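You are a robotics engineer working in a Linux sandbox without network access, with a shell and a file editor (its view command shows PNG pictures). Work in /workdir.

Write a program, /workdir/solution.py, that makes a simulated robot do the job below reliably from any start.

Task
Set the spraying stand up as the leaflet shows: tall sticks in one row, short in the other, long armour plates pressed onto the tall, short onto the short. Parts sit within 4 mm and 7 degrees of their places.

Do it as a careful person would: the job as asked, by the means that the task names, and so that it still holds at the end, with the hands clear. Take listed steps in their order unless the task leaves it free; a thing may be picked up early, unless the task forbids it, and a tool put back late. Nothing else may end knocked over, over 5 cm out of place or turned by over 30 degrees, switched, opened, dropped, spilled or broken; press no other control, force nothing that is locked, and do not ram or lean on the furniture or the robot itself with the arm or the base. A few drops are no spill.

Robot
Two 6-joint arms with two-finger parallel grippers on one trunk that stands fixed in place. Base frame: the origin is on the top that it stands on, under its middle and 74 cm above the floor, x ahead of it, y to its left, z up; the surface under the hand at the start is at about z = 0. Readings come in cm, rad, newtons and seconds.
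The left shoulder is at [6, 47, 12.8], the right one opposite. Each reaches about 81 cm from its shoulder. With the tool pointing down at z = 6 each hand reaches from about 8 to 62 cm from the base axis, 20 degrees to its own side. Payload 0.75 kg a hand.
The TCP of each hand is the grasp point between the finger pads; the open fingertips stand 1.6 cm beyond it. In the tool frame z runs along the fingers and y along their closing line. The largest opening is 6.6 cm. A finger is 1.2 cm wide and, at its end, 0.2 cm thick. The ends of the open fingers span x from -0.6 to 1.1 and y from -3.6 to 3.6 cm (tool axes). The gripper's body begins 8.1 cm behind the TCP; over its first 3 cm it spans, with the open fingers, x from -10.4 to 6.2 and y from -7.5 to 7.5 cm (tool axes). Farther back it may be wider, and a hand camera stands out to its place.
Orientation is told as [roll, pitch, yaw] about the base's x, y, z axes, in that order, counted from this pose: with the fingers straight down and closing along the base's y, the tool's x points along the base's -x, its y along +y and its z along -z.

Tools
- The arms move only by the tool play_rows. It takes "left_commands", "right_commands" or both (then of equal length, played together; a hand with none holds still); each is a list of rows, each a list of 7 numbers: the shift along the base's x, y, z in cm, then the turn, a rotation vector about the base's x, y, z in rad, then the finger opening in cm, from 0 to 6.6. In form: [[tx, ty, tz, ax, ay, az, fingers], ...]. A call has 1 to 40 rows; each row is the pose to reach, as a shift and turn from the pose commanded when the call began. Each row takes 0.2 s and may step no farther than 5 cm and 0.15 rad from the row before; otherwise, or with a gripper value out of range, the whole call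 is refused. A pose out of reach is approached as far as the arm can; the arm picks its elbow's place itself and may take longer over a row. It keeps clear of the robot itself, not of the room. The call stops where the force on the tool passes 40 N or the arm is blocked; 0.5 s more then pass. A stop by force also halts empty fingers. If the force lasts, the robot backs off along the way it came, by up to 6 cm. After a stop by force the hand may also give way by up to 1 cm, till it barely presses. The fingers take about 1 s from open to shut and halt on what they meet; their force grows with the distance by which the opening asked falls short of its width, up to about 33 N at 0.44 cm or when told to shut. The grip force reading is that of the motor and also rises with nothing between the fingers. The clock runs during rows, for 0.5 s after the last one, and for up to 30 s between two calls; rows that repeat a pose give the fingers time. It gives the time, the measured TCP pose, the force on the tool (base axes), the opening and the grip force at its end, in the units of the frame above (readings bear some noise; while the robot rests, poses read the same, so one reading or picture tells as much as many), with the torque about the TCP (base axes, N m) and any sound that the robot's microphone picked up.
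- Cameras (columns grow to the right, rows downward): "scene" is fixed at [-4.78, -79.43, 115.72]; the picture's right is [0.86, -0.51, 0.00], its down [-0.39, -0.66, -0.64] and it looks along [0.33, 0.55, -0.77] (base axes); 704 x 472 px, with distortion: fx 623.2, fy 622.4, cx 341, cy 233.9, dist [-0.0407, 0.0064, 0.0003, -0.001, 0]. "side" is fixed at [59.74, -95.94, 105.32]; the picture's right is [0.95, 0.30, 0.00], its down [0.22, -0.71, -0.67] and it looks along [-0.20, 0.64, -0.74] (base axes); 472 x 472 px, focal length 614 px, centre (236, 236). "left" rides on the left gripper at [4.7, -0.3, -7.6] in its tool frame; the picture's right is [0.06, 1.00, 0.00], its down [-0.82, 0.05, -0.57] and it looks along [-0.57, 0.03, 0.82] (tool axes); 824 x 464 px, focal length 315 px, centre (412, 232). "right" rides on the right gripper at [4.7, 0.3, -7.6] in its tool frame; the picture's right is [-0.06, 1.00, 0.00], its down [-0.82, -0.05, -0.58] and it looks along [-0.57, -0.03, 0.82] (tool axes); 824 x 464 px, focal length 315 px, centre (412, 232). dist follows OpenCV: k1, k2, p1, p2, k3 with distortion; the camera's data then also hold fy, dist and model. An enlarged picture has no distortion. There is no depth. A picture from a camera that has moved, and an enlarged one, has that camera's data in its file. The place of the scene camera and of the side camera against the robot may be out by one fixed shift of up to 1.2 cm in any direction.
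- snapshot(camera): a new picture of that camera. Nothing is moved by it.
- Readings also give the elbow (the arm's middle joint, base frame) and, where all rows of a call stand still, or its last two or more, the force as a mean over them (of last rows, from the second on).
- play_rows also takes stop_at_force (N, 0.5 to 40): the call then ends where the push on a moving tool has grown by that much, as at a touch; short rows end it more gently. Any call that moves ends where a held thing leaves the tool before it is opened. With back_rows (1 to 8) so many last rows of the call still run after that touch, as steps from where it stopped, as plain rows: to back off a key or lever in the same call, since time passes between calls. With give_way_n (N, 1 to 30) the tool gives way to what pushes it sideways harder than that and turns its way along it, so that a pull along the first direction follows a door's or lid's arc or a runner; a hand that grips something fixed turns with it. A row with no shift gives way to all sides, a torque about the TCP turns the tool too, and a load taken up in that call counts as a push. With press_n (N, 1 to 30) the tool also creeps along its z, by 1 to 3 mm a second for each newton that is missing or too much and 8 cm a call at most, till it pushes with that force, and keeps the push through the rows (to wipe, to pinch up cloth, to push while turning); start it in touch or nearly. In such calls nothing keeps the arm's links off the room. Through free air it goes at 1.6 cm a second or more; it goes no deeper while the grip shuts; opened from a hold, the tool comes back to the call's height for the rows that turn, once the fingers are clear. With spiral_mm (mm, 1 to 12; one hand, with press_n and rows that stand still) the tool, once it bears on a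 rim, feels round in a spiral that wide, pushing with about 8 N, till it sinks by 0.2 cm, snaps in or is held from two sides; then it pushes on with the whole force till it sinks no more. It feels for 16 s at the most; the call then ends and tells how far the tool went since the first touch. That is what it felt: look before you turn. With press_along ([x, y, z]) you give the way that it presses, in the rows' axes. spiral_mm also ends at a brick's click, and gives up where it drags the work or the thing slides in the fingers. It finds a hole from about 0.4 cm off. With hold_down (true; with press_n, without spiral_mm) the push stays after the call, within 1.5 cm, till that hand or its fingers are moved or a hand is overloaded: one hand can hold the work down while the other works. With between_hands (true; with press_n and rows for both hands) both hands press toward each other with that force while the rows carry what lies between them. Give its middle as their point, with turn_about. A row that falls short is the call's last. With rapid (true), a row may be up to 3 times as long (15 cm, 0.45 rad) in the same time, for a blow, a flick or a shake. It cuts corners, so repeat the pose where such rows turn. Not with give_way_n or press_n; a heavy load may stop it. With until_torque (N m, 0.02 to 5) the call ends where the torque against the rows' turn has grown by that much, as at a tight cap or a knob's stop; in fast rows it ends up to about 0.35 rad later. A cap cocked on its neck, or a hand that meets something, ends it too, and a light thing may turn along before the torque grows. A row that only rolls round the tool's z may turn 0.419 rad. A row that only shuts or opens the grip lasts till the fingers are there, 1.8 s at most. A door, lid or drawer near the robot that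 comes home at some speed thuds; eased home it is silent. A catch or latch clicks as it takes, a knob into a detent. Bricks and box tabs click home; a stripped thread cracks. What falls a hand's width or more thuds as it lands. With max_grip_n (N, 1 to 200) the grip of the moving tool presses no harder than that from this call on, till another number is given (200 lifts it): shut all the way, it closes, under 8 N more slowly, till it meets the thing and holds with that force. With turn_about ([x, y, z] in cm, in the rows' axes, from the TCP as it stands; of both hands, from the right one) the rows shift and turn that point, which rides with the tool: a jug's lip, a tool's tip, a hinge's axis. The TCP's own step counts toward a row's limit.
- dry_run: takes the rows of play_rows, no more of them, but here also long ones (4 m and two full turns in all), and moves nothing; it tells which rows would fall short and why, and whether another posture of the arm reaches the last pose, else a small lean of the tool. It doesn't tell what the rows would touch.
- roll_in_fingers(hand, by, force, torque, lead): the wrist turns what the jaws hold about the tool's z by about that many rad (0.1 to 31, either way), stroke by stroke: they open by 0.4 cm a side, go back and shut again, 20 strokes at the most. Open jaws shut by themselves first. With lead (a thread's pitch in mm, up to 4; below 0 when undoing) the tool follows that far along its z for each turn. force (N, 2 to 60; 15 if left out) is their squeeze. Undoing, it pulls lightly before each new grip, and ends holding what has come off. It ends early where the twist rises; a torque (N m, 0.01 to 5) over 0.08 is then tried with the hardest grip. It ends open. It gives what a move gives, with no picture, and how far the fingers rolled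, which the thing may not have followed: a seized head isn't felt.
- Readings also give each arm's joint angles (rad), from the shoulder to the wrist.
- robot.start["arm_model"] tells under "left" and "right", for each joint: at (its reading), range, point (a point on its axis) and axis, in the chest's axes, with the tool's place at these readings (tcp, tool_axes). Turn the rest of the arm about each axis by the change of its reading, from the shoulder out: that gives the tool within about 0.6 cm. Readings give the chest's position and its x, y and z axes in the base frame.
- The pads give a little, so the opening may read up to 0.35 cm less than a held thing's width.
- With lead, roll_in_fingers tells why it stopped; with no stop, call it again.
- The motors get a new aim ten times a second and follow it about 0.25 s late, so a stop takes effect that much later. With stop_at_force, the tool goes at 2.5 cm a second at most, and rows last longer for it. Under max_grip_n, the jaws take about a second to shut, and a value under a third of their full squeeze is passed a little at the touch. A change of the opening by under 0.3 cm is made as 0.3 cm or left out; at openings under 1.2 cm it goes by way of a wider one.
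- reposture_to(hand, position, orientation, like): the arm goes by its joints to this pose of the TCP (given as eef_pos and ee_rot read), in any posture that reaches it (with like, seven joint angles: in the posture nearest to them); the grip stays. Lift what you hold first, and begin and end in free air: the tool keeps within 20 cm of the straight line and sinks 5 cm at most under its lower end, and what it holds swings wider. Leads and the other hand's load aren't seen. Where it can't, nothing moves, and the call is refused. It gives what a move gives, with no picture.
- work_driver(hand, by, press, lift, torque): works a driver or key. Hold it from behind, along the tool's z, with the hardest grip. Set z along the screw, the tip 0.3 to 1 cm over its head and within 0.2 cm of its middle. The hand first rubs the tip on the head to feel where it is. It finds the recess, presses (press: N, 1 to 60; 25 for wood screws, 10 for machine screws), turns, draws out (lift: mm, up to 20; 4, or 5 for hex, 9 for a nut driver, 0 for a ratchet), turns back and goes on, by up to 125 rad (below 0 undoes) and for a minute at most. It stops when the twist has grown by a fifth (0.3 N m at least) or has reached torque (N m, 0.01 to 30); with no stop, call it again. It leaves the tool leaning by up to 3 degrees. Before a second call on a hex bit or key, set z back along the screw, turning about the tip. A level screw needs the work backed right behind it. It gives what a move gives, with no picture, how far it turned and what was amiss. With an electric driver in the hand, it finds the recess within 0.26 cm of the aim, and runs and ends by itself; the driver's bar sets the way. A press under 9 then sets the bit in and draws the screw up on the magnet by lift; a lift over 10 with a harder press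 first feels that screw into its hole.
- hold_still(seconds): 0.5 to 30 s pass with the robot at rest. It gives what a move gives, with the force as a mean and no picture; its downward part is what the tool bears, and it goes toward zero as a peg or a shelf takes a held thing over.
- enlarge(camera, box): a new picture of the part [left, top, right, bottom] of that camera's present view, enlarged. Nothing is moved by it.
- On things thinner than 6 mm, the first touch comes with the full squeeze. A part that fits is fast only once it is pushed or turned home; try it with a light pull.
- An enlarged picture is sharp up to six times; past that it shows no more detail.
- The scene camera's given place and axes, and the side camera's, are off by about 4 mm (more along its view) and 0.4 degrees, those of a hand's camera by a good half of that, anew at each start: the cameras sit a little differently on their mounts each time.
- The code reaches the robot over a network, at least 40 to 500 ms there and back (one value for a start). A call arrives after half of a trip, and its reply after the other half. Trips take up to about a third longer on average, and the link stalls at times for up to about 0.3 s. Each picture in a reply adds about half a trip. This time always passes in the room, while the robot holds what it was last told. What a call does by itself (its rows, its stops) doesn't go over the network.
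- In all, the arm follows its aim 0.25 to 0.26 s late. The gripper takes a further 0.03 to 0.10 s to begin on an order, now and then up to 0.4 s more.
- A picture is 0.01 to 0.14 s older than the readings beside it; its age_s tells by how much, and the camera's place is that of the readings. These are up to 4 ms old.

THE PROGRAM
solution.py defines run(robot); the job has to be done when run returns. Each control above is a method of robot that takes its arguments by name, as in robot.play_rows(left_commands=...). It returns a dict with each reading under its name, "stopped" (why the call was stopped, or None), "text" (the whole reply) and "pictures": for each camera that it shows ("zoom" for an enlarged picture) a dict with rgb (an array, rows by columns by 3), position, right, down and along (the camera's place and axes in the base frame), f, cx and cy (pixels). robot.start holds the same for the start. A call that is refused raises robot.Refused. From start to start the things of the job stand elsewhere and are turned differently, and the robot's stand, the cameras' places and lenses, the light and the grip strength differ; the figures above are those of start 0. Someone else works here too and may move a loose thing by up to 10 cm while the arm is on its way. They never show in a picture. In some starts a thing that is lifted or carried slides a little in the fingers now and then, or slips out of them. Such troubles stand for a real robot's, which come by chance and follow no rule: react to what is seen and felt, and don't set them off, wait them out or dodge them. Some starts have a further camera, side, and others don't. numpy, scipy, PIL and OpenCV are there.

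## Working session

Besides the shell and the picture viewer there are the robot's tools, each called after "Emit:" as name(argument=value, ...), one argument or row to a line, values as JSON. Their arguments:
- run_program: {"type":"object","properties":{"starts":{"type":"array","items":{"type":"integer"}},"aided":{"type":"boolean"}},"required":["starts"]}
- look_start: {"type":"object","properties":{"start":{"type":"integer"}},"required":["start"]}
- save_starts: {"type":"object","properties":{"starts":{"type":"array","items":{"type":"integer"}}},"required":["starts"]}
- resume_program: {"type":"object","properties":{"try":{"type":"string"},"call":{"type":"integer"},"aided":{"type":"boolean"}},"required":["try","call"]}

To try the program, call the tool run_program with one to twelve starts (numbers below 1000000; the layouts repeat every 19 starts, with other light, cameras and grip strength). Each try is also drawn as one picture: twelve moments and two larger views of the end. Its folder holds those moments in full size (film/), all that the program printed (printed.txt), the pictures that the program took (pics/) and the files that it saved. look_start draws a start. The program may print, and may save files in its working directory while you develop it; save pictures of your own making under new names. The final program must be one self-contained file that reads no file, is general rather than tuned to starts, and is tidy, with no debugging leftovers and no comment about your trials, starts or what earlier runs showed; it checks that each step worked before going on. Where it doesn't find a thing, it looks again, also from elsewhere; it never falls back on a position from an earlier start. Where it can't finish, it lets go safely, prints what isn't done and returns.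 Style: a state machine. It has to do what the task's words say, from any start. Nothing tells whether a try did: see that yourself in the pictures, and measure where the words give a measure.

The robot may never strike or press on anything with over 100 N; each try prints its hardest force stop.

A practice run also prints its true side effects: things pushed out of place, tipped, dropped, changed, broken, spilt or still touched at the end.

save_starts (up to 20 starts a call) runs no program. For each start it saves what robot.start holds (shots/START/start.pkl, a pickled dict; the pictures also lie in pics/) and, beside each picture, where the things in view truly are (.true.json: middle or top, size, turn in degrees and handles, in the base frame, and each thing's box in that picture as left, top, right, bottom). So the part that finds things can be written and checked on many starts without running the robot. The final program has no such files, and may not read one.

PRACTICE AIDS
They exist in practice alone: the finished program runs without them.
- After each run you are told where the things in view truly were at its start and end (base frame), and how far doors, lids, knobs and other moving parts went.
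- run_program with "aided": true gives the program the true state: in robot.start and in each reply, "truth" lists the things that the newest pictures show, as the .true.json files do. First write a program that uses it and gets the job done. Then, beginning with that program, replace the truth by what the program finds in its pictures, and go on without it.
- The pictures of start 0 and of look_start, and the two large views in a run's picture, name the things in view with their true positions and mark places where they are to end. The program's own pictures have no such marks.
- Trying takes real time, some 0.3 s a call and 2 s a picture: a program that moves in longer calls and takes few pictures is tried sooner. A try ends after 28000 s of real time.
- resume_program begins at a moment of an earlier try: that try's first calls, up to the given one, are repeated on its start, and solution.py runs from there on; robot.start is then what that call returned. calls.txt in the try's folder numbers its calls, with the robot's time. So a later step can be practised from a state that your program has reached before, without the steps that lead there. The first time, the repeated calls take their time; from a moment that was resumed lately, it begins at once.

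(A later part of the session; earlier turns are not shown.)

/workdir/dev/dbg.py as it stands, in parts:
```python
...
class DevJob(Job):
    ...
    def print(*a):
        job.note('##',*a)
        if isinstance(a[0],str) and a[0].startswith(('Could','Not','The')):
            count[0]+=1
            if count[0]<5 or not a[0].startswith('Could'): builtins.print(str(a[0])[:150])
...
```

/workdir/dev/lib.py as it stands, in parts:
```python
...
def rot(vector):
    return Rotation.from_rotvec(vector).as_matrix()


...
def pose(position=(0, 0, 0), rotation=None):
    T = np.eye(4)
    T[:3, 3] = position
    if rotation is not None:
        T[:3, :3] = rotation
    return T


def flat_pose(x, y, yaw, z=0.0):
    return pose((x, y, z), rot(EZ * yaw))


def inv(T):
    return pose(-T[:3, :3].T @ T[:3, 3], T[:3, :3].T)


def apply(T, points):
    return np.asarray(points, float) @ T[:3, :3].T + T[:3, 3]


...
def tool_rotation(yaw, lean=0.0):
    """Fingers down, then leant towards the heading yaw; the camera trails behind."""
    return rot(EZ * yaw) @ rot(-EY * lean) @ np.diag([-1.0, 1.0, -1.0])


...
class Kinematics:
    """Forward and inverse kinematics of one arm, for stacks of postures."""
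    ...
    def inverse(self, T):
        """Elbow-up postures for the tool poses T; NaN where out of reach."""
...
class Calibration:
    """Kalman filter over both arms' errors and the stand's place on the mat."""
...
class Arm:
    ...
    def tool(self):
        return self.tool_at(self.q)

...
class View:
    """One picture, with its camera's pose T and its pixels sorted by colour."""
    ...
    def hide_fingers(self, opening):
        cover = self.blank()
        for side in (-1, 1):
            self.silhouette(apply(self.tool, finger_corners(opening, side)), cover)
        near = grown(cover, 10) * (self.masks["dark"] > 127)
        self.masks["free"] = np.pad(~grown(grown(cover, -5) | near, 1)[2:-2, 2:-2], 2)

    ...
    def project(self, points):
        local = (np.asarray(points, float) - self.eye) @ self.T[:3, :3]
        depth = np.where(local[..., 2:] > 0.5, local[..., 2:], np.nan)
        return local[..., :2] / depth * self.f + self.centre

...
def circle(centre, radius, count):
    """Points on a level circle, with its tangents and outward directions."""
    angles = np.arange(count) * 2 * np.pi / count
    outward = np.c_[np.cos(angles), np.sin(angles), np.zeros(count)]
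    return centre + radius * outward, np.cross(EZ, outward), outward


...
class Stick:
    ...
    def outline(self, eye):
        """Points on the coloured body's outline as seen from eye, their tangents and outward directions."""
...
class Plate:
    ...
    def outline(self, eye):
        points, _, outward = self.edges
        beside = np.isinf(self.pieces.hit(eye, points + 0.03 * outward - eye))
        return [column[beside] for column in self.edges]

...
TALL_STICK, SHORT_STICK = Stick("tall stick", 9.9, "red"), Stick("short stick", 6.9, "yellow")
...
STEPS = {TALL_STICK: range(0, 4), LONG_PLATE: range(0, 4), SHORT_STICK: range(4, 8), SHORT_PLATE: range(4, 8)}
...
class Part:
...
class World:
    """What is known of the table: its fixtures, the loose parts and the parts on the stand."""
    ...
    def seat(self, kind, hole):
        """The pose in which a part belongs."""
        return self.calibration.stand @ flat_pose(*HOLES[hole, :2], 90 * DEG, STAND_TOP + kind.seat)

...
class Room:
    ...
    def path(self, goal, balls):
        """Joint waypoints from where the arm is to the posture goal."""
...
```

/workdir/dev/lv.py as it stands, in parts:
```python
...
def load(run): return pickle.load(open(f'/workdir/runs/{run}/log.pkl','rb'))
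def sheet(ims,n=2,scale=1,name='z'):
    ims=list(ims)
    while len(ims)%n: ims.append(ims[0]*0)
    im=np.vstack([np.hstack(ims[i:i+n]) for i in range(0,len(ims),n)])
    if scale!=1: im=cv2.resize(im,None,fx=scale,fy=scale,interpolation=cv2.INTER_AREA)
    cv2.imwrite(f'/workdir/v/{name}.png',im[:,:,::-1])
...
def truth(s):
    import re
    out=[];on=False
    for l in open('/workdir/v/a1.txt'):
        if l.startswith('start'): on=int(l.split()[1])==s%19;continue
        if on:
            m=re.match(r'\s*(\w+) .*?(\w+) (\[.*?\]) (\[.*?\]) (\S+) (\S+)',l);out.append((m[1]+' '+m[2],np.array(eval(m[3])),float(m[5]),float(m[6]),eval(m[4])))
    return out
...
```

Emit:
run_program(
  starts=[6,0],
  aided=true,
)

```text
start 6: the program ran to its end; ended at 332 s after 191 calls; force stops 0; side effects: none; picture: runs/014_start6/film.png
truly, at the start (base frame, cm): tall painting stick middle [39.0, 19.0, 6.1], turned -90.0 degrees; tall painting stick middle [39.0, 24.0, 6.1], turned -90.0 degrees; tall painting stick middle [39.0, 29.0, 6.1], turned -90.0 degrees; tall painting stick middle [39.0, 34.0, 6.1], turned -90.0 degrees; short painting stick middle [39.0, -19.0, 4.6], turned -90.0 degrees; short painting stick middle [39.0, -24.0, 4.6], turned -90.0 degrees; short painting stick middle [39.0, -29.0, 4.6], turned -90.0 degrees; short painting stick middle [39.0, -34.0, 4.6], turned -90.0 degrees; long bent armour plate middle [26.3, -9.1, 1.5], turned 150.0 degrees; long bent armour plate middle [26.6, 39.2, 1.5], turned -12.0 degrees; long bent armour plate middle [22.6, 7.8, 1.5], turned -118.0 degrees; long bent armour plate middle [16.7, 16.4, 1.5], turned -46.0 degrees; short bent armour plate middle [26.5, -1.2, 1.5], turned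 69.0 degrees; short bent armour plate middle [26.3, -34.2, 1.5], turned 84.0 degrees; short bent armour plate middle [23.0, -20.1, 1.5], turned -138.0 degrees; short bent armour plate middle [14.2, -23.9, 0.7], turned 74.0 degrees
truly, at the end (base frame, cm): tall painting stick middle [39.1, 15.4, 3.5], turned -178.0 degrees; tall painting stick middle [35.5, -7.1, 3.8], turned 29.0 degrees; tall painting stick middle [37.8, -7.2, 3.8], turned -148.0 degrees; tall painting stick middle [46.2, 8.5, 0.6], turned 1.0 degrees; short painting stick middle [39.0, -19.0, 4.6], turned -90.0 degrees; short painting stick middle [39.0, -24.0, 4.6], turned -90.0 degrees; short painting stick middle [39.0, -29.0, 4.6], turned -90.0 degrees; short painting stick middle [39.0, -34.0, 4.6], turned -90.0 degrees; long bent armour plate middle [26.3, -9.1, 1.5], turned 150.0 degrees; long bent armour plate middle [26.6, 39.2, 1.5], turned -12.0 degrees; long bent armour plate middle [22.6, 7.8, 1.5], turned -118.0 degrees; long bent armour plate middle [16.7, 16.4, 1.5], turned -46.0 degrees; short bent armour plate middle [26.5, -1.2, 1.5], turned 69.0 degrees; short bent armour plate middle [26.3, -34.2, 1.5], turned 84.0 degrees; short bent armour plate middle [23.0, -20.1, 1.5], turned -138.0 degrees; short bent armour plate middle [14.2, -23.9, 0.7], turned 74.0 degrees
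Could not put a stick into its hole: the tall stick does not go into its hole
Could not put a stick into its hole: the tall stick does not go into its hole
Could not put a stick into its hole: the tall stick does not go into its hole
Could not put a stick into its hole: the tall stick does not go into its hole
Not done: tall stick 1, tall stick 2, tall stick 3, tall stick 4, long plate 1, long plate 2, long plate 3, long plate 4, short stick 1, short stick 2
real 499 cpu 25 troubles 6

start 0: the program ran to its end; ended at 300 s after 168 calls; force stops 0; side effects: prep stick is still touched; picture: runs/014_start0/film.png
truly, at the start (base frame, cm): tall painting stick middle [44.0, 9.0, 6.1], turned -90.0 degrees; tall painting stick middle [44.0, 14.0, 6.1], turned -90.0 degrees; tall painting stick middle [44.0, 19.0, 6.1], turned -90.0 degrees; tall painting stick middle [44.0, 24.0, 6.1], turned -90.0 degrees; short painting stick middle [44.0, -29.0, 4.6], turned -90.0 degrees; short painting stick middle [44.0, -34.0, 4.6], turned -90.0 degrees; short painting stick middle [44.0, -39.0, 4.6], turned -90.0 degrees; short painting stick middle [44.0, -44.0, 4.6], turned -90.0 degrees; long bent armour plate middle [35.1, 4.6, 1.5], turned -14.0 degrees; long bent armour plate middle [48.5, 31.5, 1.0], turned -19.0 degrees; long bent armour plate middle [15.6, -7.0, 0.7], turned -141.0 degrees; long bent armour plate middle [25.6, 23.4, 1.5], turned 119.0 degrees; short bent armour plate middle [38.7, -24.5, 1.5], turned 83.0 degrees; short bent armour plate middle [46.2, -48.2, 1.5], turned 133.0 degrees; short bent armour plate middle [23.2, -6.7, 1.5], turned 99.0 degrees; short bent armour plate middle [27.6, -32.7, 1.5], turned 81.0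 degrees
truly, at the end (base frame, cm): tall painting stick middle [44.2, -18.0, 6.5], turned -89.0 degrees; tall painting stick middle [53.0, 15.1, 0.6], turned 3.0 degrees; tall painting stick middle [32.2, 46.2, 22.8], turned -137.0 degrees; tall painting stick middle [44.0, 24.0, 6.1], turned -90.0 degrees; short painting stick middle [44.0, -29.0, 4.6], turned -90.0 degrees; short painting stick middle [44.0, -34.0, 4.6], turned -90.0 degrees; short painting stick middle [44.0, -39.0, 4.6], turned -90.0 degrees; short painting stick middle [44.0, -44.0, 4.6], turned -90.0 degrees; long bent armour plate middle [35.1, 4.6, 1.5], turned -14.0 degrees; long bent armour plate middle [48.5, 31.5, 1.0], turned -19.0 degrees; long bent armour plate middle [15.6, -7.0, 0.7], turned -141.0 degrees; long bent armour plate middle [25.6, 23.4, 1.5], turned 119.0 degrees; short bent armour plate middle [38.7, -24.5, 1.5], turned 83.0 degrees; short bent armour plate middle [46.2, -48.2, 1.5], turned 133.0 degrees; short bent armour plate middle [23.2, -6.7, 1.5], turned 99.0 degrees; short bent armour plate middle [27.6, -32.7, 1.5], turned 81.0 degrees
Could not put a stick into its hole: the tall stick does not go into its hole
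Could not line the part up just above its place: the tall stick does not come over its place
Could not put a stick into its hole: the tall stick does not go into its hole
Could not put a stick into its hole: the tall stick does not go into its hole
Not done: tall stick 2, tall stick 3, tall stick 4, long plate 1, long plate 2, long plate 3, long plate 4, short stick 1, short stick 2, short stick 
real 414 cpu 26 troubles 6
```

```bash
cd /workdir; cut -c1-210 runs/014_start6/trace.txt | head -60; ls runs/014_start6/pics | head -30 | tr '\n' ' '
```

```text
ORIENT>CHOOSE call 0-28 look 12 t None cpu 7.5 [0, -1, 1, 0]
CHOOSE>SEARCH call 28-28 look 12 t None cpu 0.0 
SEARCH>CHOOSE call 28-28 look 12 t None cpu 0.0 [0, -1, 1, 0]
CHOOSE>SEARCH call 28-28 look 12 t None cpu 0.0 
SEARCH>CHOOSE call 28-28 look 12 t None cpu 0.0 [0, -1, 1, 0]
CHOOSE>SEARCH call 28-28 look 12 t None cpu 0.0 
SEARCH>CHOOSE call 28-28 look 12 t None cpu 0.0 [0, -1, 1, 0]
CHOOSE>SEARCH call 28-28 look 12 t None cpu 0.0 
SEARCH>CHOOSE call 28-28 look 12 t None cpu 0.0 [0, -1, 1, 0]
CHOOSE>SEARCH call 28-28 look 12 t None cpu 0.0 
SEARCH>CHOOSE call 28-28 look 12 t None cpu 0.0 [0, -1, 1, 0]
CHOOSE>SEARCH call 28-28 look 12 t None cpu 0.0 
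SEARCH>CHOOSE call 28-28 look 12 t None cpu 0.0 [0, -1, 1, 0]
CHOOSE>SEARCH call 28-28 look 12 t None cpu 0.0 
SEARCH>CHOOSE call 28-28 look 12 t None cpu 0.0 [0, -1, 1, 0]
CHOOSE>SEARCH call 28-28 look 12 t None cpu 0.0 
SEARCH>CHOOSE call 28-28 look 12 t None cpu 0.0 [0, -1, 1, 0]
CHOOSE>SEARCH call 28-28 look 12 t None cpu 0.0 
SEARCH>CHOOSE call 28-28 look 12 t None cpu 0.0 [0, -1, 1, 0]
CHOOSE>SEARCH call 28-28 look 12 t None cpu 0.0 
SEARCH>CHOOSE call 28-28 look 12 t None cpu 0.0 [0, -1, 1, 0]
CHOOSE>SEARCH call 28-28 look 12 t None cpu 0.0 
SEARCH>CHOOSE call 28-28 look 12 t None cpu 0.0 [0, -1, 1, 0]
CHOOSE>SEARCH call 28-28 look 12 t None cpu 0.0 
SEARCH>CHOOSE call 28-28 look 12 t None cpu 0.0 [0, -1, 1, 0]
CHOOSE>SEARCH call 28-28 look 12 t None cpu 0.0 
SEARCH>CHOOSE call 28-28 look 12 t None cpu 0.0 [0, -1, 1, 0]
CHOOSE>SEARCH call 28-28 look 12 t None cpu 0.0 
SEARCH>CHOOSE call 28-28 look 12 t None cpu 0.0 [0, -1, 1, 0]
CHOOSE>APPROACH call 28-28 look 12 t None cpu 1.4 left tall stick [39.23 18.49  6.15] up[-0.  0.  1.] w1.2 -> 0 cost 2.7 z[ 0.51  0.14 -0.85]
APPROACH>GRIP call 28-31 look 13 t None cpu 0.5 
GRIP>CARRY call 31-36 look 14 t 87.9 cpu 0.1 
CARRY>ALIGN call 36-38 look 15 t 93.6 cpu 0.3  hold [1.81 0.07 4.18] found 0.82 seen 1.00 h 2.72
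ALIGN>INSERT call 38-44 look 17 t 100.3 cpu 0.5  hold [1.77 0.07 3.84] found 0.78 seen 1.00 h 1.60
## Could not put a stick into its hole: the tall stick does not go into its hole
INSERT>RECOVER call 44-49 look 18 t None cpu 0.3  hold [1.79 0.07 3.67] found 0.77 seen 1.00 h 0.69
RECOVER>CARRY call 49-50 look 18 t 110.0 cpu 0.0  hold [1.79 0.07 3.67] found 0.77 seen 1.00 h 3.32
CARRY>ALIGN call 50-52 look 19 t 113.2 cpu 0.3  hold [1.73 0.06 3.58] found 0.77 seen 1.00 h 3.64
ALIGN>INSERT call 52-58 look 21 t 120.3 cpu 0.7  hold [1.67 0.07 3.3 ] found 0.72 seen 1.00 h 1.91
## Could not put a stick into its hole: the tall stick does not go into its hole
INSERT>RECOVER call 58-59 look 21 t 122.8 cpu 0.0  hold [1.67 0.07 3.3 ] found 0.72 seen 1.00 h 0.95
RECOVER>CARRY call 59-60 look 21 t 125.4 cpu 0.0  hold [1.67 0.07 3.3 ] found 0.72 seen 1.00 h 2.40
CARRY>ALIGN call 60-62 look 22 t 129.5 cpu 0.3  hold [2.07 0.07 3.99] found 0.82 seen 1.00 h 3.48
ALIGN>INSERT call 62-68 look 24 t 136.8 cpu 0.7  hold [1.97 0.09 3.68] found 0.75 seen 1.00 h 2.18
## Could not put a stick into its hole: the tall stick does not go into its hole
INSERT>RECOVER call 68-73 look 25 t None cpu 0.3  hold [1.98 0.1  3.49] found 0.77 seen 1.00 h 0.66
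RECOVER>CARRY call 73-74 look 25 t 146.1 cpu 0.0  hold [1.98 0.1  3.49] found 0.77 seen 1.00 h 2.81
CARRY>ALIGN call 74-76 look 26 t 149.7 cpu 0.3  hold [1.93 0.09 3.32] found 0.75 seen 1.00 h 3.47
ALIGN>INSERT call 76-81 look 28 t 156.0 cpu 0.8  hold [2.28 0.09 3.87] found 0.80 seen 1.00 h 0.82
INSERT>RELEASE call 81-86 look 29 t None cpu 0.3  hold [1.81 0.02 6.04] found 0.83 seen 1.00 h -1.44
RELEASE>CHECK call 86-88 look 29 t 166.2 cpu 0.0 
CHECK>CHOOSE call 88-89 look 30 t None cpu 0.2 
CHOOSE>APPROACH call 89-89 look 30 t None cpu 0.1 left tall stick [39.2  18.51  6.05] up[0. 0. 1.] w1.2 -> 0 cost 2.7 z[ 0.51  0.14 -0.85]
APPROACH>CHOOSE call 89-92 look 31 t None cpu 0.4 
CHOOSE>APPROACH call 92-92 look 31 t None cpu 0.1 left tall stick [39.29 23.49  6.11] up[-0.  0.  1.] w1.2 -> 0 cost 2.7 z[ 0.51  0.14 -0.85]
APPROACH>GRIP call 92-94 look 32 t None cpu 0.3 
GRIP>CARRY call 94-99 look 33 t 186.7 cpu 0.1 
CARRY>ALIGN call 99-101 look 34 t 192.3 cpu 0.3  hold [1.89 0.07 4.15] found 0.82 seen 1.00 h 2.72
ALIGN>INSERT call 101-106 look 36 t 197.6 cpu 0.4  hold [1.8  0.06 3.86] found 0.78 seen 1.00 h 1.51
## Could not put a stick into its hole: the tall stick does not go into its hole
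000_left.json 000_left.png 000_right.json 000_right.png 000_scene.json 000_scene.png 000_side.json 000_side.png 004_left.json 004_left.png 007_left.json 007_left.png 011_left.json 011_left.png 013_left.json 013_left.png 016_left.json 016_left.png 019_left.json 019_left.png 023_right.json 023_right.png 025_right.json 025_right.png 030_right.json 030_right.png 032_right.json 032_right.png 035_right.json 035_right.png 
```

```bash
cd /workdir; cut -c1-210 runs/014_start0/trace.txt | head -50; python3 - <<'E'
import pickle
L=pickle.load(open('/workdir/runs/014_start6/log.pkl','rb'))
print(L[14]['truth'][:2]);print([(i,e['state'],e['call'],e['marks']) for i,e in enumerate(L)][:30])
E
```

```text
ORIENT>CHOOSE call 0-28 look 12 t None cpu 8.2 [0, 1, 0, -1]
CHOOSE>SEARCH call 28-28 look 12 t None cpu 0.0 
SEARCH>CHOOSE call 28-28 look 12 t None cpu 0.0 [0, 1, 0, -1]
CHOOSE>SEARCH call 28-28 look 12 t None cpu 0.0 
SEARCH>CHOOSE call 28-28 look 12 t None cpu 0.0 [0, 1, 0, -1]
CHOOSE>SEARCH call 28-28 look 12 t None cpu 0.0 
SEARCH>CHOOSE call 28-28 look 12 t None cpu 0.0 [0, 1, 0, -1]
CHOOSE>SEARCH call 28-28 look 12 t None cpu 0.0 
SEARCH>CHOOSE call 28-28 look 12 t None cpu 0.0 [0, 1, 0, -1]
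CHOOSE>SEARCH call 28-28 look 12 t None cpu 0.0 
SEARCH>CHOOSE call 28-28 look 12 t None cpu 0.0 [0, 1, 0, -1]
CHOOSE>SEARCH call 28-28 look 12 t None cpu 0.0 
SEARCH>CHOOSE call 28-28 look 12 t None cpu 0.0 [0, 1, 0, -1]
CHOOSE>SEARCH call 28-28 look 12 t None cpu 0.0 
SEARCH>CHOOSE call 28-28 look 12 t None cpu 0.0 [0, 1, 0, -1]
CHOOSE>SEARCH call 28-28 look 12 t None cpu 0.0 
SEARCH>CHOOSE call 28-28 look 12 t None cpu 0.0 [0, 1, 0, -1]
CHOOSE>SEARCH call 28-28 look 12 t None cpu 0.0 
SEARCH>CHOOSE call 28-28 look 12 t None cpu 0.0 [0, 1, 0, -1]
CHOOSE>SEARCH call 28-28 look 12 t None cpu 0.0 
SEARCH>CHOOSE call 28-28 look 12 t None cpu 0.0 [0, 1, 0, -1]
CHOOSE>SEARCH call 28-28 look 12 t None cpu 0.0 
SEARCH>CHOOSE call 28-28 look 12 t None cpu 0.0 [0, 1, 0, -1]
CHOOSE>SEARCH call 28-28 look 12 t None cpu 0.0 
SEARCH>CHOOSE call 28-28 look 12 t None cpu 0.0 [0, 1, 0, -1]
CHOOSE>SEARCH call 28-28 look 12 t None cpu 0.0 
SEARCH>CHOOSE call 28-28 look 12 t None cpu 0.0 [0, 1, 0, -1]
CHOOSE>SEARCH call 28-28 look 12 t None cpu 0.0 
SEARCH>CHOOSE call 28-28 look 12 t None cpu 0.0 [0, 1, 0, -1]
CHOOSE>APPROACH call 28-28 look 12 t None cpu 1.2 right tall stick [44.56 10.07  6.19] up[0. 0. 1.] w1.2 -> 0 cost 3.3 z[ 0.32  0.55 -0.77]
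APPROACH>GRIP call 28-30 look 13 t None cpu 0.4 
GRIP>CARRY call 30-38 look 14 t 87.1 cpu 0.1 
CARRY>ALIGN call 38-40 look 15 t 91.2 cpu 0.3  hold [ 2.07 -0.03  3.18] found 0.75 seen 1.00 h 4.33
ALIGN>INSERT call 40-46 look 17 t 99.3 cpu 1.2  hold [ 1.93 -0.02  2.89] found 0.73 seen 1.00 h 2.00
## Could not put a stick into its hole: the tall stick does not go into its hole
INSERT>RECOVER call 46-47 look 17 t 101.8 cpu 0.0  hold [ 1.93 -0.02  2.89] found 0.73 seen 1.00 h 1.05
RECOVER>CARRY call 47-48 look 17 t 104.3 cpu 0.0  hold [ 1.93 -0.02  2.89] found 0.73 seen 1.00 h 2.13
CARRY>ALIGN call 48-50 look 18 t 108.5 cpu 0.3  hold [ 1.95 -0.04  2.67] found 0.70 seen 1.00 h 3.23
ALIGN>INSERT call 50-54 look 20 t 112.9 cpu 1.0  hold [ 1.7  -0.04  2.28] found 0.68 seen 1.00 h 2.08
INSERT>RELEASE call 54-59 look 21 t None cpu 0.3  hold [ 2.18 -0.05  2.99] found 0.75 seen 1.00 h -0.79
RELEASE>CHECK call 59-61 look 21 t 123.6 cpu 0.0 
## tall stick 0 True [-0.08  0.05  0.02 -0.02  0.1   0.04]
CHECK>CHOOSE call 61-62 look 22 t None cpu 0.2 
CHOOSE>APPROACH call 62-62 look 22 t None cpu 0.1 left tall stick [44.59 15.06  6.19] up[-0.    0.01  1.  ] w1.2 -> 1 cost 4.5 z[ 0.61  0.17 -0.78]
APPROACH>GRIP call 62-65 look 23 t None cpu 0.3 
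GRIP>CARRY call 65-70 look 24 t 142.9 cpu 0.1 
CARRY>ALIGN call 70-72 look 25 t 148.4 cpu 0.4  hold [1.53 0.01 3.26] found 0.67 seen 1.00 h 3.23
ALIGN>CARRY call 72-73 look 26 t None cpu 0.4  hold [0.93 0.01 1.8 ] found 0.65 seen 1.00 h 4.73
CARRY>ALIGN call 73-75 look 27 t 152.7 cpu 0.3  hold [0.93 0.02 1.79] found 0.65 seen 1.00 h 2.93
## Could not line the part up just above its place: the tall stick does not come over its place
[{'name': 'tall painting stick', 'centre': [39.0, 19.0, 9.3], 'size': [1.2, 1.2, 9.9], 'yaw': -90.0, 'tilt': 0, 'foot_top_z': [4.3, 14.2]}, {'name': 'tall painting stick', 'centre': [39.0, 24.0, 6.1], 'size': [1.2, 1.2, 9.9], 'yaw': -90.0, 'tilt': 0, 'foot_top_z': [1.1, 11.0]}]
[(0, 'ORIENT', 3, 472), (1, 'ORIENT', 5, 458), (2, 'ORIENT', 8, 321), (3, 'ORIENT', 10, 303), (4, 'ORIENT', 12, 311), (5, 'ORIENT', 14, 126), (6, 'ORIENT', 17, 607), (7, 'ORIENT', 19, 493), (8, 'ORIENT', 22, 337), (9, 'ORIENT', 24, 466), (10, 'ORIENT', 26, 446), (11, 'ORIENT', 28, 133), (12, 'APPROACH', 31, 98), (13, 'GRIP', 33, 94), (14, 'CARRY', 37, 66), (15, 'ALIGN', 39, 271), (16, 'ALIGN', 41, 217), (17, 'INSERT', 49, 206), (18, 'CARRY', 51, 268), (19, 'ALIGN', 53, 298), (20, 'ALIGN', 55, 261), (21, 'CARRY', 61, 259), (22, 'ALIGN', 63, 240), (23, 'ALIGN', 65, 218), (24, 'INSERT', 73, 178), (25, 'CARRY', 75, 223), (26, 'ALIGN', 77, 214), (27, 'ALIGN', 79, 189), (28, 'INSERT', 86, 191), (29, 'CHECK', 89, 320)]
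```

```bash
cd /workdir; cat >> dev/lv.py <<'E'
KINDS={k.name:k for k in STEPS}
def load2(run):
    import glob,os
    L=load(run);P=sorted((f for f in glob.glob(f'/workdir/runs/{run}/pics/*.png') if not os.path.basename(f).startswith('000')),key=lambda f:int(os.path.basename(f).split('_')[0]))
    assert len(P)>=len(L),(len(P),len(L))
    for e,f in zip(L,P): e['file']=f
    return L
def view2(e):
    p=json.load(open(e['file'][:-3]+'json'));p['rgb']=cv2.imread(e['file'])[:,:,::-1]
    v=View(p,e['bal']);v.T=e['T'];v.tool=e['tool'];v.raw=np.ascontiguousarray(p['rgb']);v.e=e;v.marks=e['marks'];v.hide_fingers(e['opening']);return v
class FakeArm:
    def __init__(s,y): s.kin=type('K',(),dict(shoulder=np.array([6,y,12.8])))
def world2(e,parts=True):
    S=e['stand'];cal=Calibration(('left','right'),np.r_[S[:2,3],np.arctan2(S[1,0],S[0,0])])
    w=World(cal,e['mat'],[FakeArm(47),FakeArm(-47)]);w.racks={KINDS[k]:r for k,r in e['racks'].items()};w.leaflet=e['leaflet']
    if parts:
        w.loose=[Part(KINDS[k],T) for k,T in e['loose']];w.mounted={(KINDS[k],i):Part(KINDS[k],w.seat(KINDS[k],i)) for k,i in e['mounted']}
    return w
def to_true(e,start):
    T=truth(start);m=np.mean([t[1][:2] for t in T if 'stick' in t[0]],0)-[8.65,0]
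    return flat_pose(*m,0)@inv(e['mat'])
def tname(t): n=t['name'].split();return n[0]+' '+n[-1]
def crop_draw(v,centre,half,k,draw):
    c=v.project(centre);o=np.maximum((c-half).astype(int),0);im=np.zeros((2*half,2*half,3),np.uint8);a=v.raw[o[1]:o[1]+2*half,o[0]:o[0]+2*half];im[:a.shape[0],:a.shape[1]]=a
    im=cv2.resize(im,None,fx=k,fy=k,interpolation=cv2.INTER_CUBIC)
    def dots(P,col):
        for p in v.project(P):
            if np.isfinite(p).all(): cv2.circle(im,tuple(((p-o+.5)*k-.5).round().astype(int)),1,col,-1)
    draw(dots);return im
def outline_pts(kind,T,v): return apply(T,kind.outline(apply(inv(T),v.eye))[0])
E
cat > dev/b4.py <<'E'
from lv import *
L=load2('014_start6');ims=[]
for i in(12,13,14,15,16,17):
    e=L[i];v=view2(e);W=to_true(e,6);t=min([t for t in e['truth'] if tname(t)=='tall stick'],key=lambda t:np.linalg.norm(apply(W,v.tool[:3,3])-t['centre']))
    c=apply(inv(W),t['centre']);T=pose(c);print(i,e['state'],t['centre'],t['tilt'],'in tool',apply(inv(v.tool),c),e['hold'] and e['hold'][1][:3,3],e['target'][1][:3,3]-c)
    ims.append(crop_draw(v,c+[0,0,.5],130,2,lambda d:d(outline_pts(TALL_STICK,T,v),(0,255,0))))
sheet(ims,3)
E
python3 dev/b4.py
```

```text
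12 APPROACH [39.0, 19.0, 6.1] 0 in tool [1.35 0.02 7.49] None [-0.09  0.07  0.05]
13 GRIP [39.0, 19.0, 6.1] 0 in tool [ 1.25 -0.54  4.78] None [-0.1   0.08  0.07]
14 CARRY [39.0, 19.0, 9.3] 0 in tool [1.27 0.   2.84] [1.34 0.   2.7 ] [-0.09  0.09 -3.13]
15 ALIGN [39.2, -2.9, 10.8] 14 in tool [1.21 0.06 2.9 ] [1.81 0.07 4.18] [-0.1  21.99 -4.63]
16 ALIGN [39.0, -2.5, 8.9] 14 in tool [1.29 0.11 2.91] [1.79 0.06 4.01] [ 0.09 21.58 -2.73]
17 INSERT [39.1, -2.6, 8.2] 14 in tool [1.27 0.17 2.83] [1.77 0.07 3.84] [-0.01 21.69 -2.03]
```

View /workdir/v/z.png

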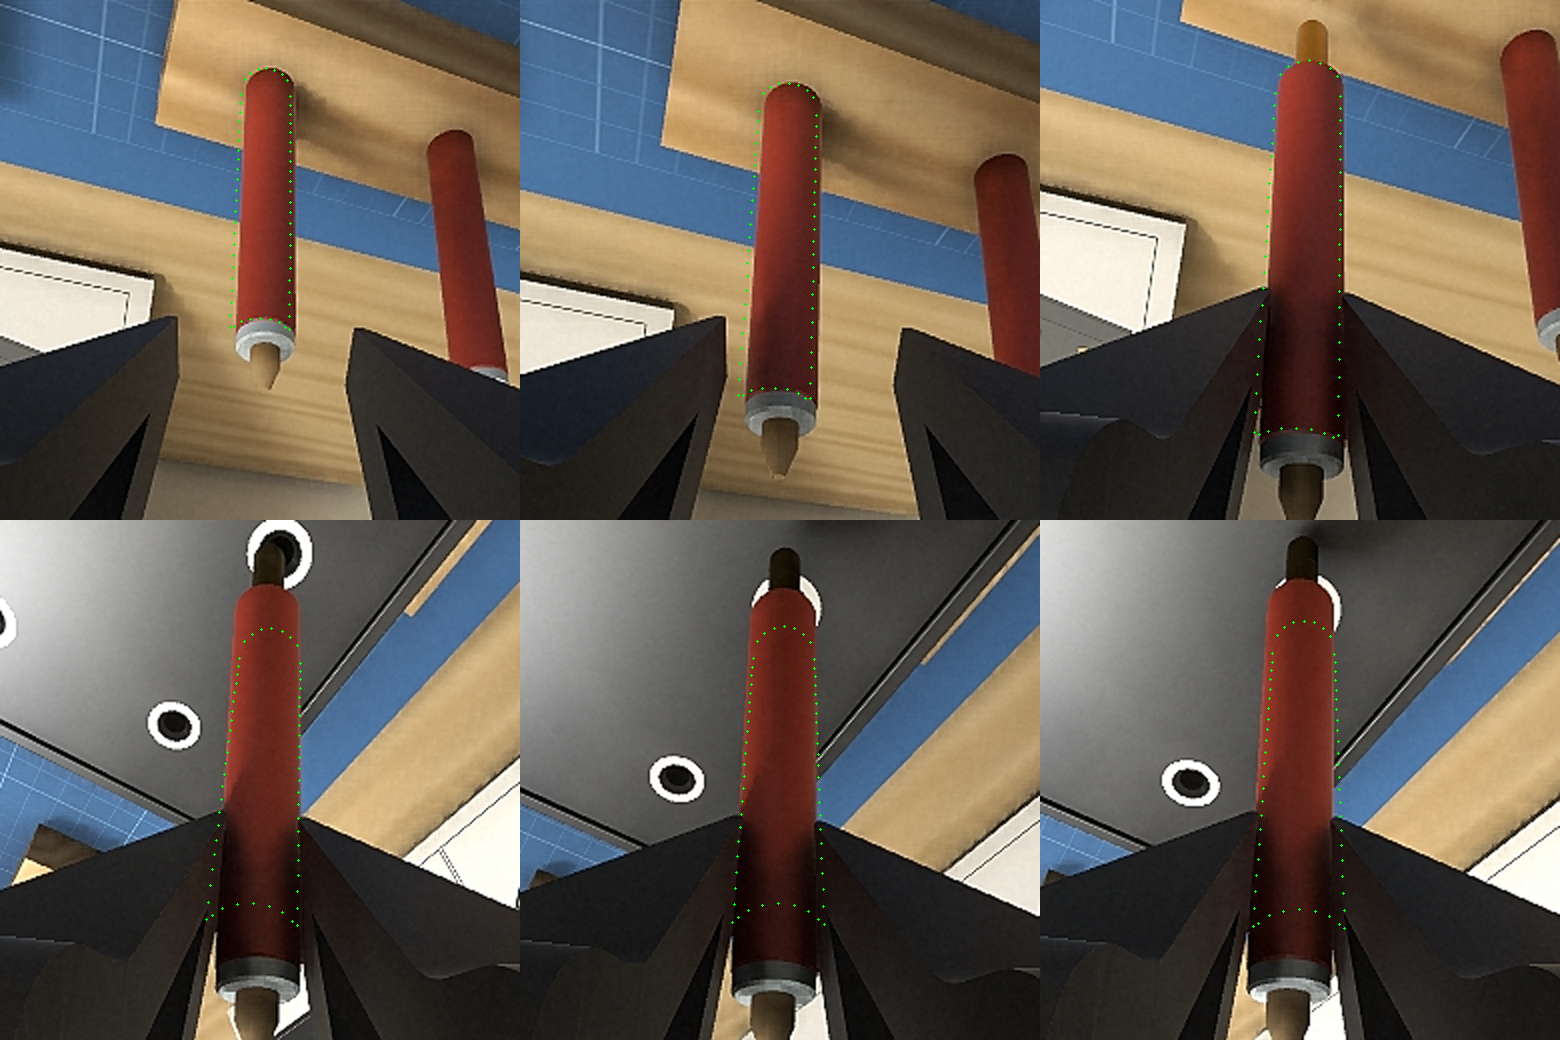

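```bash
cd /workdir; cat > dev/b5.py <<'E'
from lv import *
ims=[]
for run,idx in(('014_start6',(14,15,34)),('014_start0',(14,15,24,25,27))):
  L=load2(run)
  for i in idx:
    e=L[i];v=view2(e);im=v.raw[0:330,350:480];im=cv2.resize(im,None,fx=3,fy=3,interpolation=cv2.INTER_CUBIC)
    ims.append((255*(im/255.)**0.6).astype(np.uint8))
sheet(ims[:8:2]+[ims[5]],5)
E
python3 dev/b5.py
cat > dev/b6.py <<'E'
from lv import *
def track(run,n):
    C=pickle.load(open(f'/workdir/runs/{run}/calls.pkl','rb'));st=pickle.load(open(f'/workdir/shots/{n%19}/start.pkl','rb'))
    K={h:Kinematics(st['arm_model'][h],np.array(st['chest position'])) for h in('left','right')}
    P=lambda r,h:pose(r[h+'_eef_pos'],Rotation.from_euler('xyz',r[h+'_ee_rot']).as_matrix()@tool_rotation(0))
    cmd={h:P(st,h) for h in K};q={h:K[h].inverse(cmd[h]) for h in K};out=[]
    for i,(name,k,r) in enumerate(C):
        if name!='play_rows':continue
        h='left' if 'left_commands' in k else 'right';rows=np.array(k[h+'_commands']);row=rows[-1];c0=K[h].inverse(cmd[h])
        cmd[h]=pose(cmd[h][:3,3]+row[:3],rot(row[3:6])@cmd[h][:3,:3]);q1=K[h].inverse(P(r,h));c=K[h].inverse(cmd[h])
        out.append(dict(i=i,h=h,n=len(rows),q0=q[h],q=q1,c0=c0,c=c,stopped=r['stopped']));q[h]=q1
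        if r['stopped']: cmd[h]=P(r,h)
    return out
if __name__=='__main__':
  for o in track('014_start6',6)[:44]: print(o['i'],o['h'][0],o['n'],'moved',np.round((o['q']-o['q0'])*1000).astype(int),'slack',np.round((o['c']-o['q'])*1000,1),o['stopped'] or '')
E
python3 dev/b6.py
```

```text
0 r 15 moved [-930 -747  812   22 -253 -929] slack [ 14.5  -3.2  17.8 -19.7 -19.   16.9] 
1 l 15 moved [ -365  -315   417  -140   -11 -1949] slack [ 14.2 -21.2  25.1 -16.6 -25.8  15.7] 
3 l 16 moved [ 334   86   40  269  -59 1996] slack [ 0.2 12.1  8.5  0.9 -4.7 -3.1] 
5 l 14 moved [  173    -2    37  -130  -140 -1588] slack [ 14.5 -14.8  13.2 -17.9 -21.9   5.7] 
6 l 13 moved [  155   -13    23  -125  -107 -1229] slack [  3.1 -25.2  23.8  -6.7 -35.3   9.6] 
8 l 18 moved [-330  314 -370   89   -2 1591] slack [  9.2   1.   -0.2 -19.  -10.9  12.4] 
10 l 8 moved [ 203 -505  680 -131 -450  682] slack [ 10.   -1.2   4.3 -15.2  -5.5  20.8] 
12 l 15 moved [-535  291 -414  103  467  904] slack [-3.9  8.8 -7.8  6.7 -2.8 -3.5] 
14 l 9 moved [ -508  -376   219    34   -26 -1214] slack [  7.3  -3.1   9.4 -13.6  -8.7  11.4] 
15 r 16 moved [  490   162  -156  -164   262 -1091] slack [ 12.6  -7.6  17.  -16.4 -34.8  14.1] 
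17 r 16 moved [ 338  109    0  275   -7 1960] slack [ 4.9 16.6 10.3 -1.8 -7.1 -0.2] 
19 r 14 moved [  172    -2    34  -127  -138 -1596] slack [ 15.3 -19.2  29.1 -19.3 -36.2  10.5] 
20 r 13 moved [  150   -19    31  -120  -113 -1227] slack [  0.3 -26.9  37.   -3.3 -47.4   2.2] 
22 r 18 moved [-321  322 -372   96   -4 1589] slack [  9.2   0.2   3.5 -20.3 -15.2  14.2] 
24 r 8 moved [ 174 -513  681 -100 -448  645] slack [ 12.8   1.8  12.2 -26.1 -12.8  30.9] 
26 r 15 moved [-509  315 -430   70  466  945] slack [ -0.5  16.6 -15.1   2.2   4.5   2.7] 
28 r 9 moved [ -447  -357   205    21   -30 -1147] slack [ 15.6  -4.9  18.4 -17.5 -15.   18.6] 
29 l 18 moved [1045  585 -138 -641 -348 1577] slack [ -4.8  11.5 -15.3   8.6   7.   -2.8] 
31 l 6 moved [-44  33  36 -12 -73  12] slack [ 0.6 12.  -8.1  5.3  1.8 -0.7] 
33 l 8 moved [-23  40   9 -27 -66  15] slack [-1.5 11.9 -9.8  9.1  3.6 -3.9] 
34 l 3 moved [ 1 -1  2 -2 -2  4] slack [ -2.1  12.5 -12.   11.4   5.2  -8.2] 
35 l 12 moved [  1 -46 -57  43  84 -75] slack [ -2.3  -7.7 -17.5   4.1  -1.    1.2] 
37 l 21 moved [   16   562 -1029   673   276 -1594] slack [  5.7  -1.2  -9.3 -19.5  -1.2  11.8] 
39 l 3 moved [ 12 -31 118 -31 -94  12] slack [  3.4 -31.7  -0.2 -14.6  -3.9   6.5] 
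41 l 3 moved [  0  -5  11  -4 -26   2] slack [  6.2 -26.6 -11.5 -12.    4.9   7.6] 
42 l 3 moved [ 1  0 -3  3  7 -5] slack [  6.3 -27.1  -8.1 -16.5  -1.4  14.6] 
43 l 3 moved [ 0 -2 -1  1 -1 -1] slack [  6.1 -25.3  -6.8 -16.   -0.2  12.8] 
44 l 8 moved [  0  -6  51   1 -52   1] slack [  6.2  -5.8  -5.7 -15.3   7.4  11.3] 
45 l 3 moved [ 0 -1  2  0 -1  0] slack [  5.7  -2.5  -7.6 -14.2   9.8  12.9] 
46 l 3 moved [-1 -1  1  2  0  0] slack [  6.4   6.8  -2.6 -15.1  11.7  12.6] 
47 l 3 moved [ 0  0 -4  0  8 -1] slack [  5.5 -14.5 -10.  -15.5  -0.1  14. ] 
49 l 9 moved [  0  -2 -85   2  87   0] slack [  6.4 -23.5 -18.1 -18.3   6.7  16.4] 
51 l 9 moved [  -3  -75  138    3 -123    0] slack [  6.6   8.8 -13.2 -16.2   4.3  11.4] 
53 l 4 moved [  0   8  47   1 -68  -8] slack [  6.9   7.4 -13.  -17.    5.2  15.2] 
55 l 3 moved [ 0  1 -1  0  0  0] slack [  6.4   6.3 -12.4 -16.    0.2  16.3] 
56 l 3 moved [ 0  2 -1  2  1  1] slack [  7.1   4.4 -11.5 -17.8  -2.3  14.8] 
57 l 3 moved [ 1  6 -6 -1  0  1] slack [  5.4  -1.4  -5.9 -16.   -4.4  14.3] 
58 l 9 moved [  0   3  34   1 -63   2] slack [  6.3  12.9   2.7 -17.6  10.6  12.8] 
59 l 9 moved [  1  -1 -53   0  75   0] slack [  5.  -16.8 -13.9 -18.5   2.9  16.9] 
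61 l 13 moved [-337 -552  789  171 -162 -419] slack [ 12.1   2.8   3.8 -29.3 -11.3  26.5] 
63 l 5 moved [  2   7  44   0 -73 -10] slack [  9.9   6.3   4.8 -20.  -15.3  21.4] 
65 l 3 moved [ 3  3  1  7 -5 -7] slack [ 11.6   3.8   3.8 -28.8 -19.7  30.3] 
66 l 3 moved [ 0  0  1  0 -5 -1] slack [ 10.4   3.6   3.2 -27.3 -14.4  29.2] 
67 l 3 moved [ 0  1  3 -2  1  1] slack [ 10.9   3.1   0.7 -25.7 -16.   27. ] 
```

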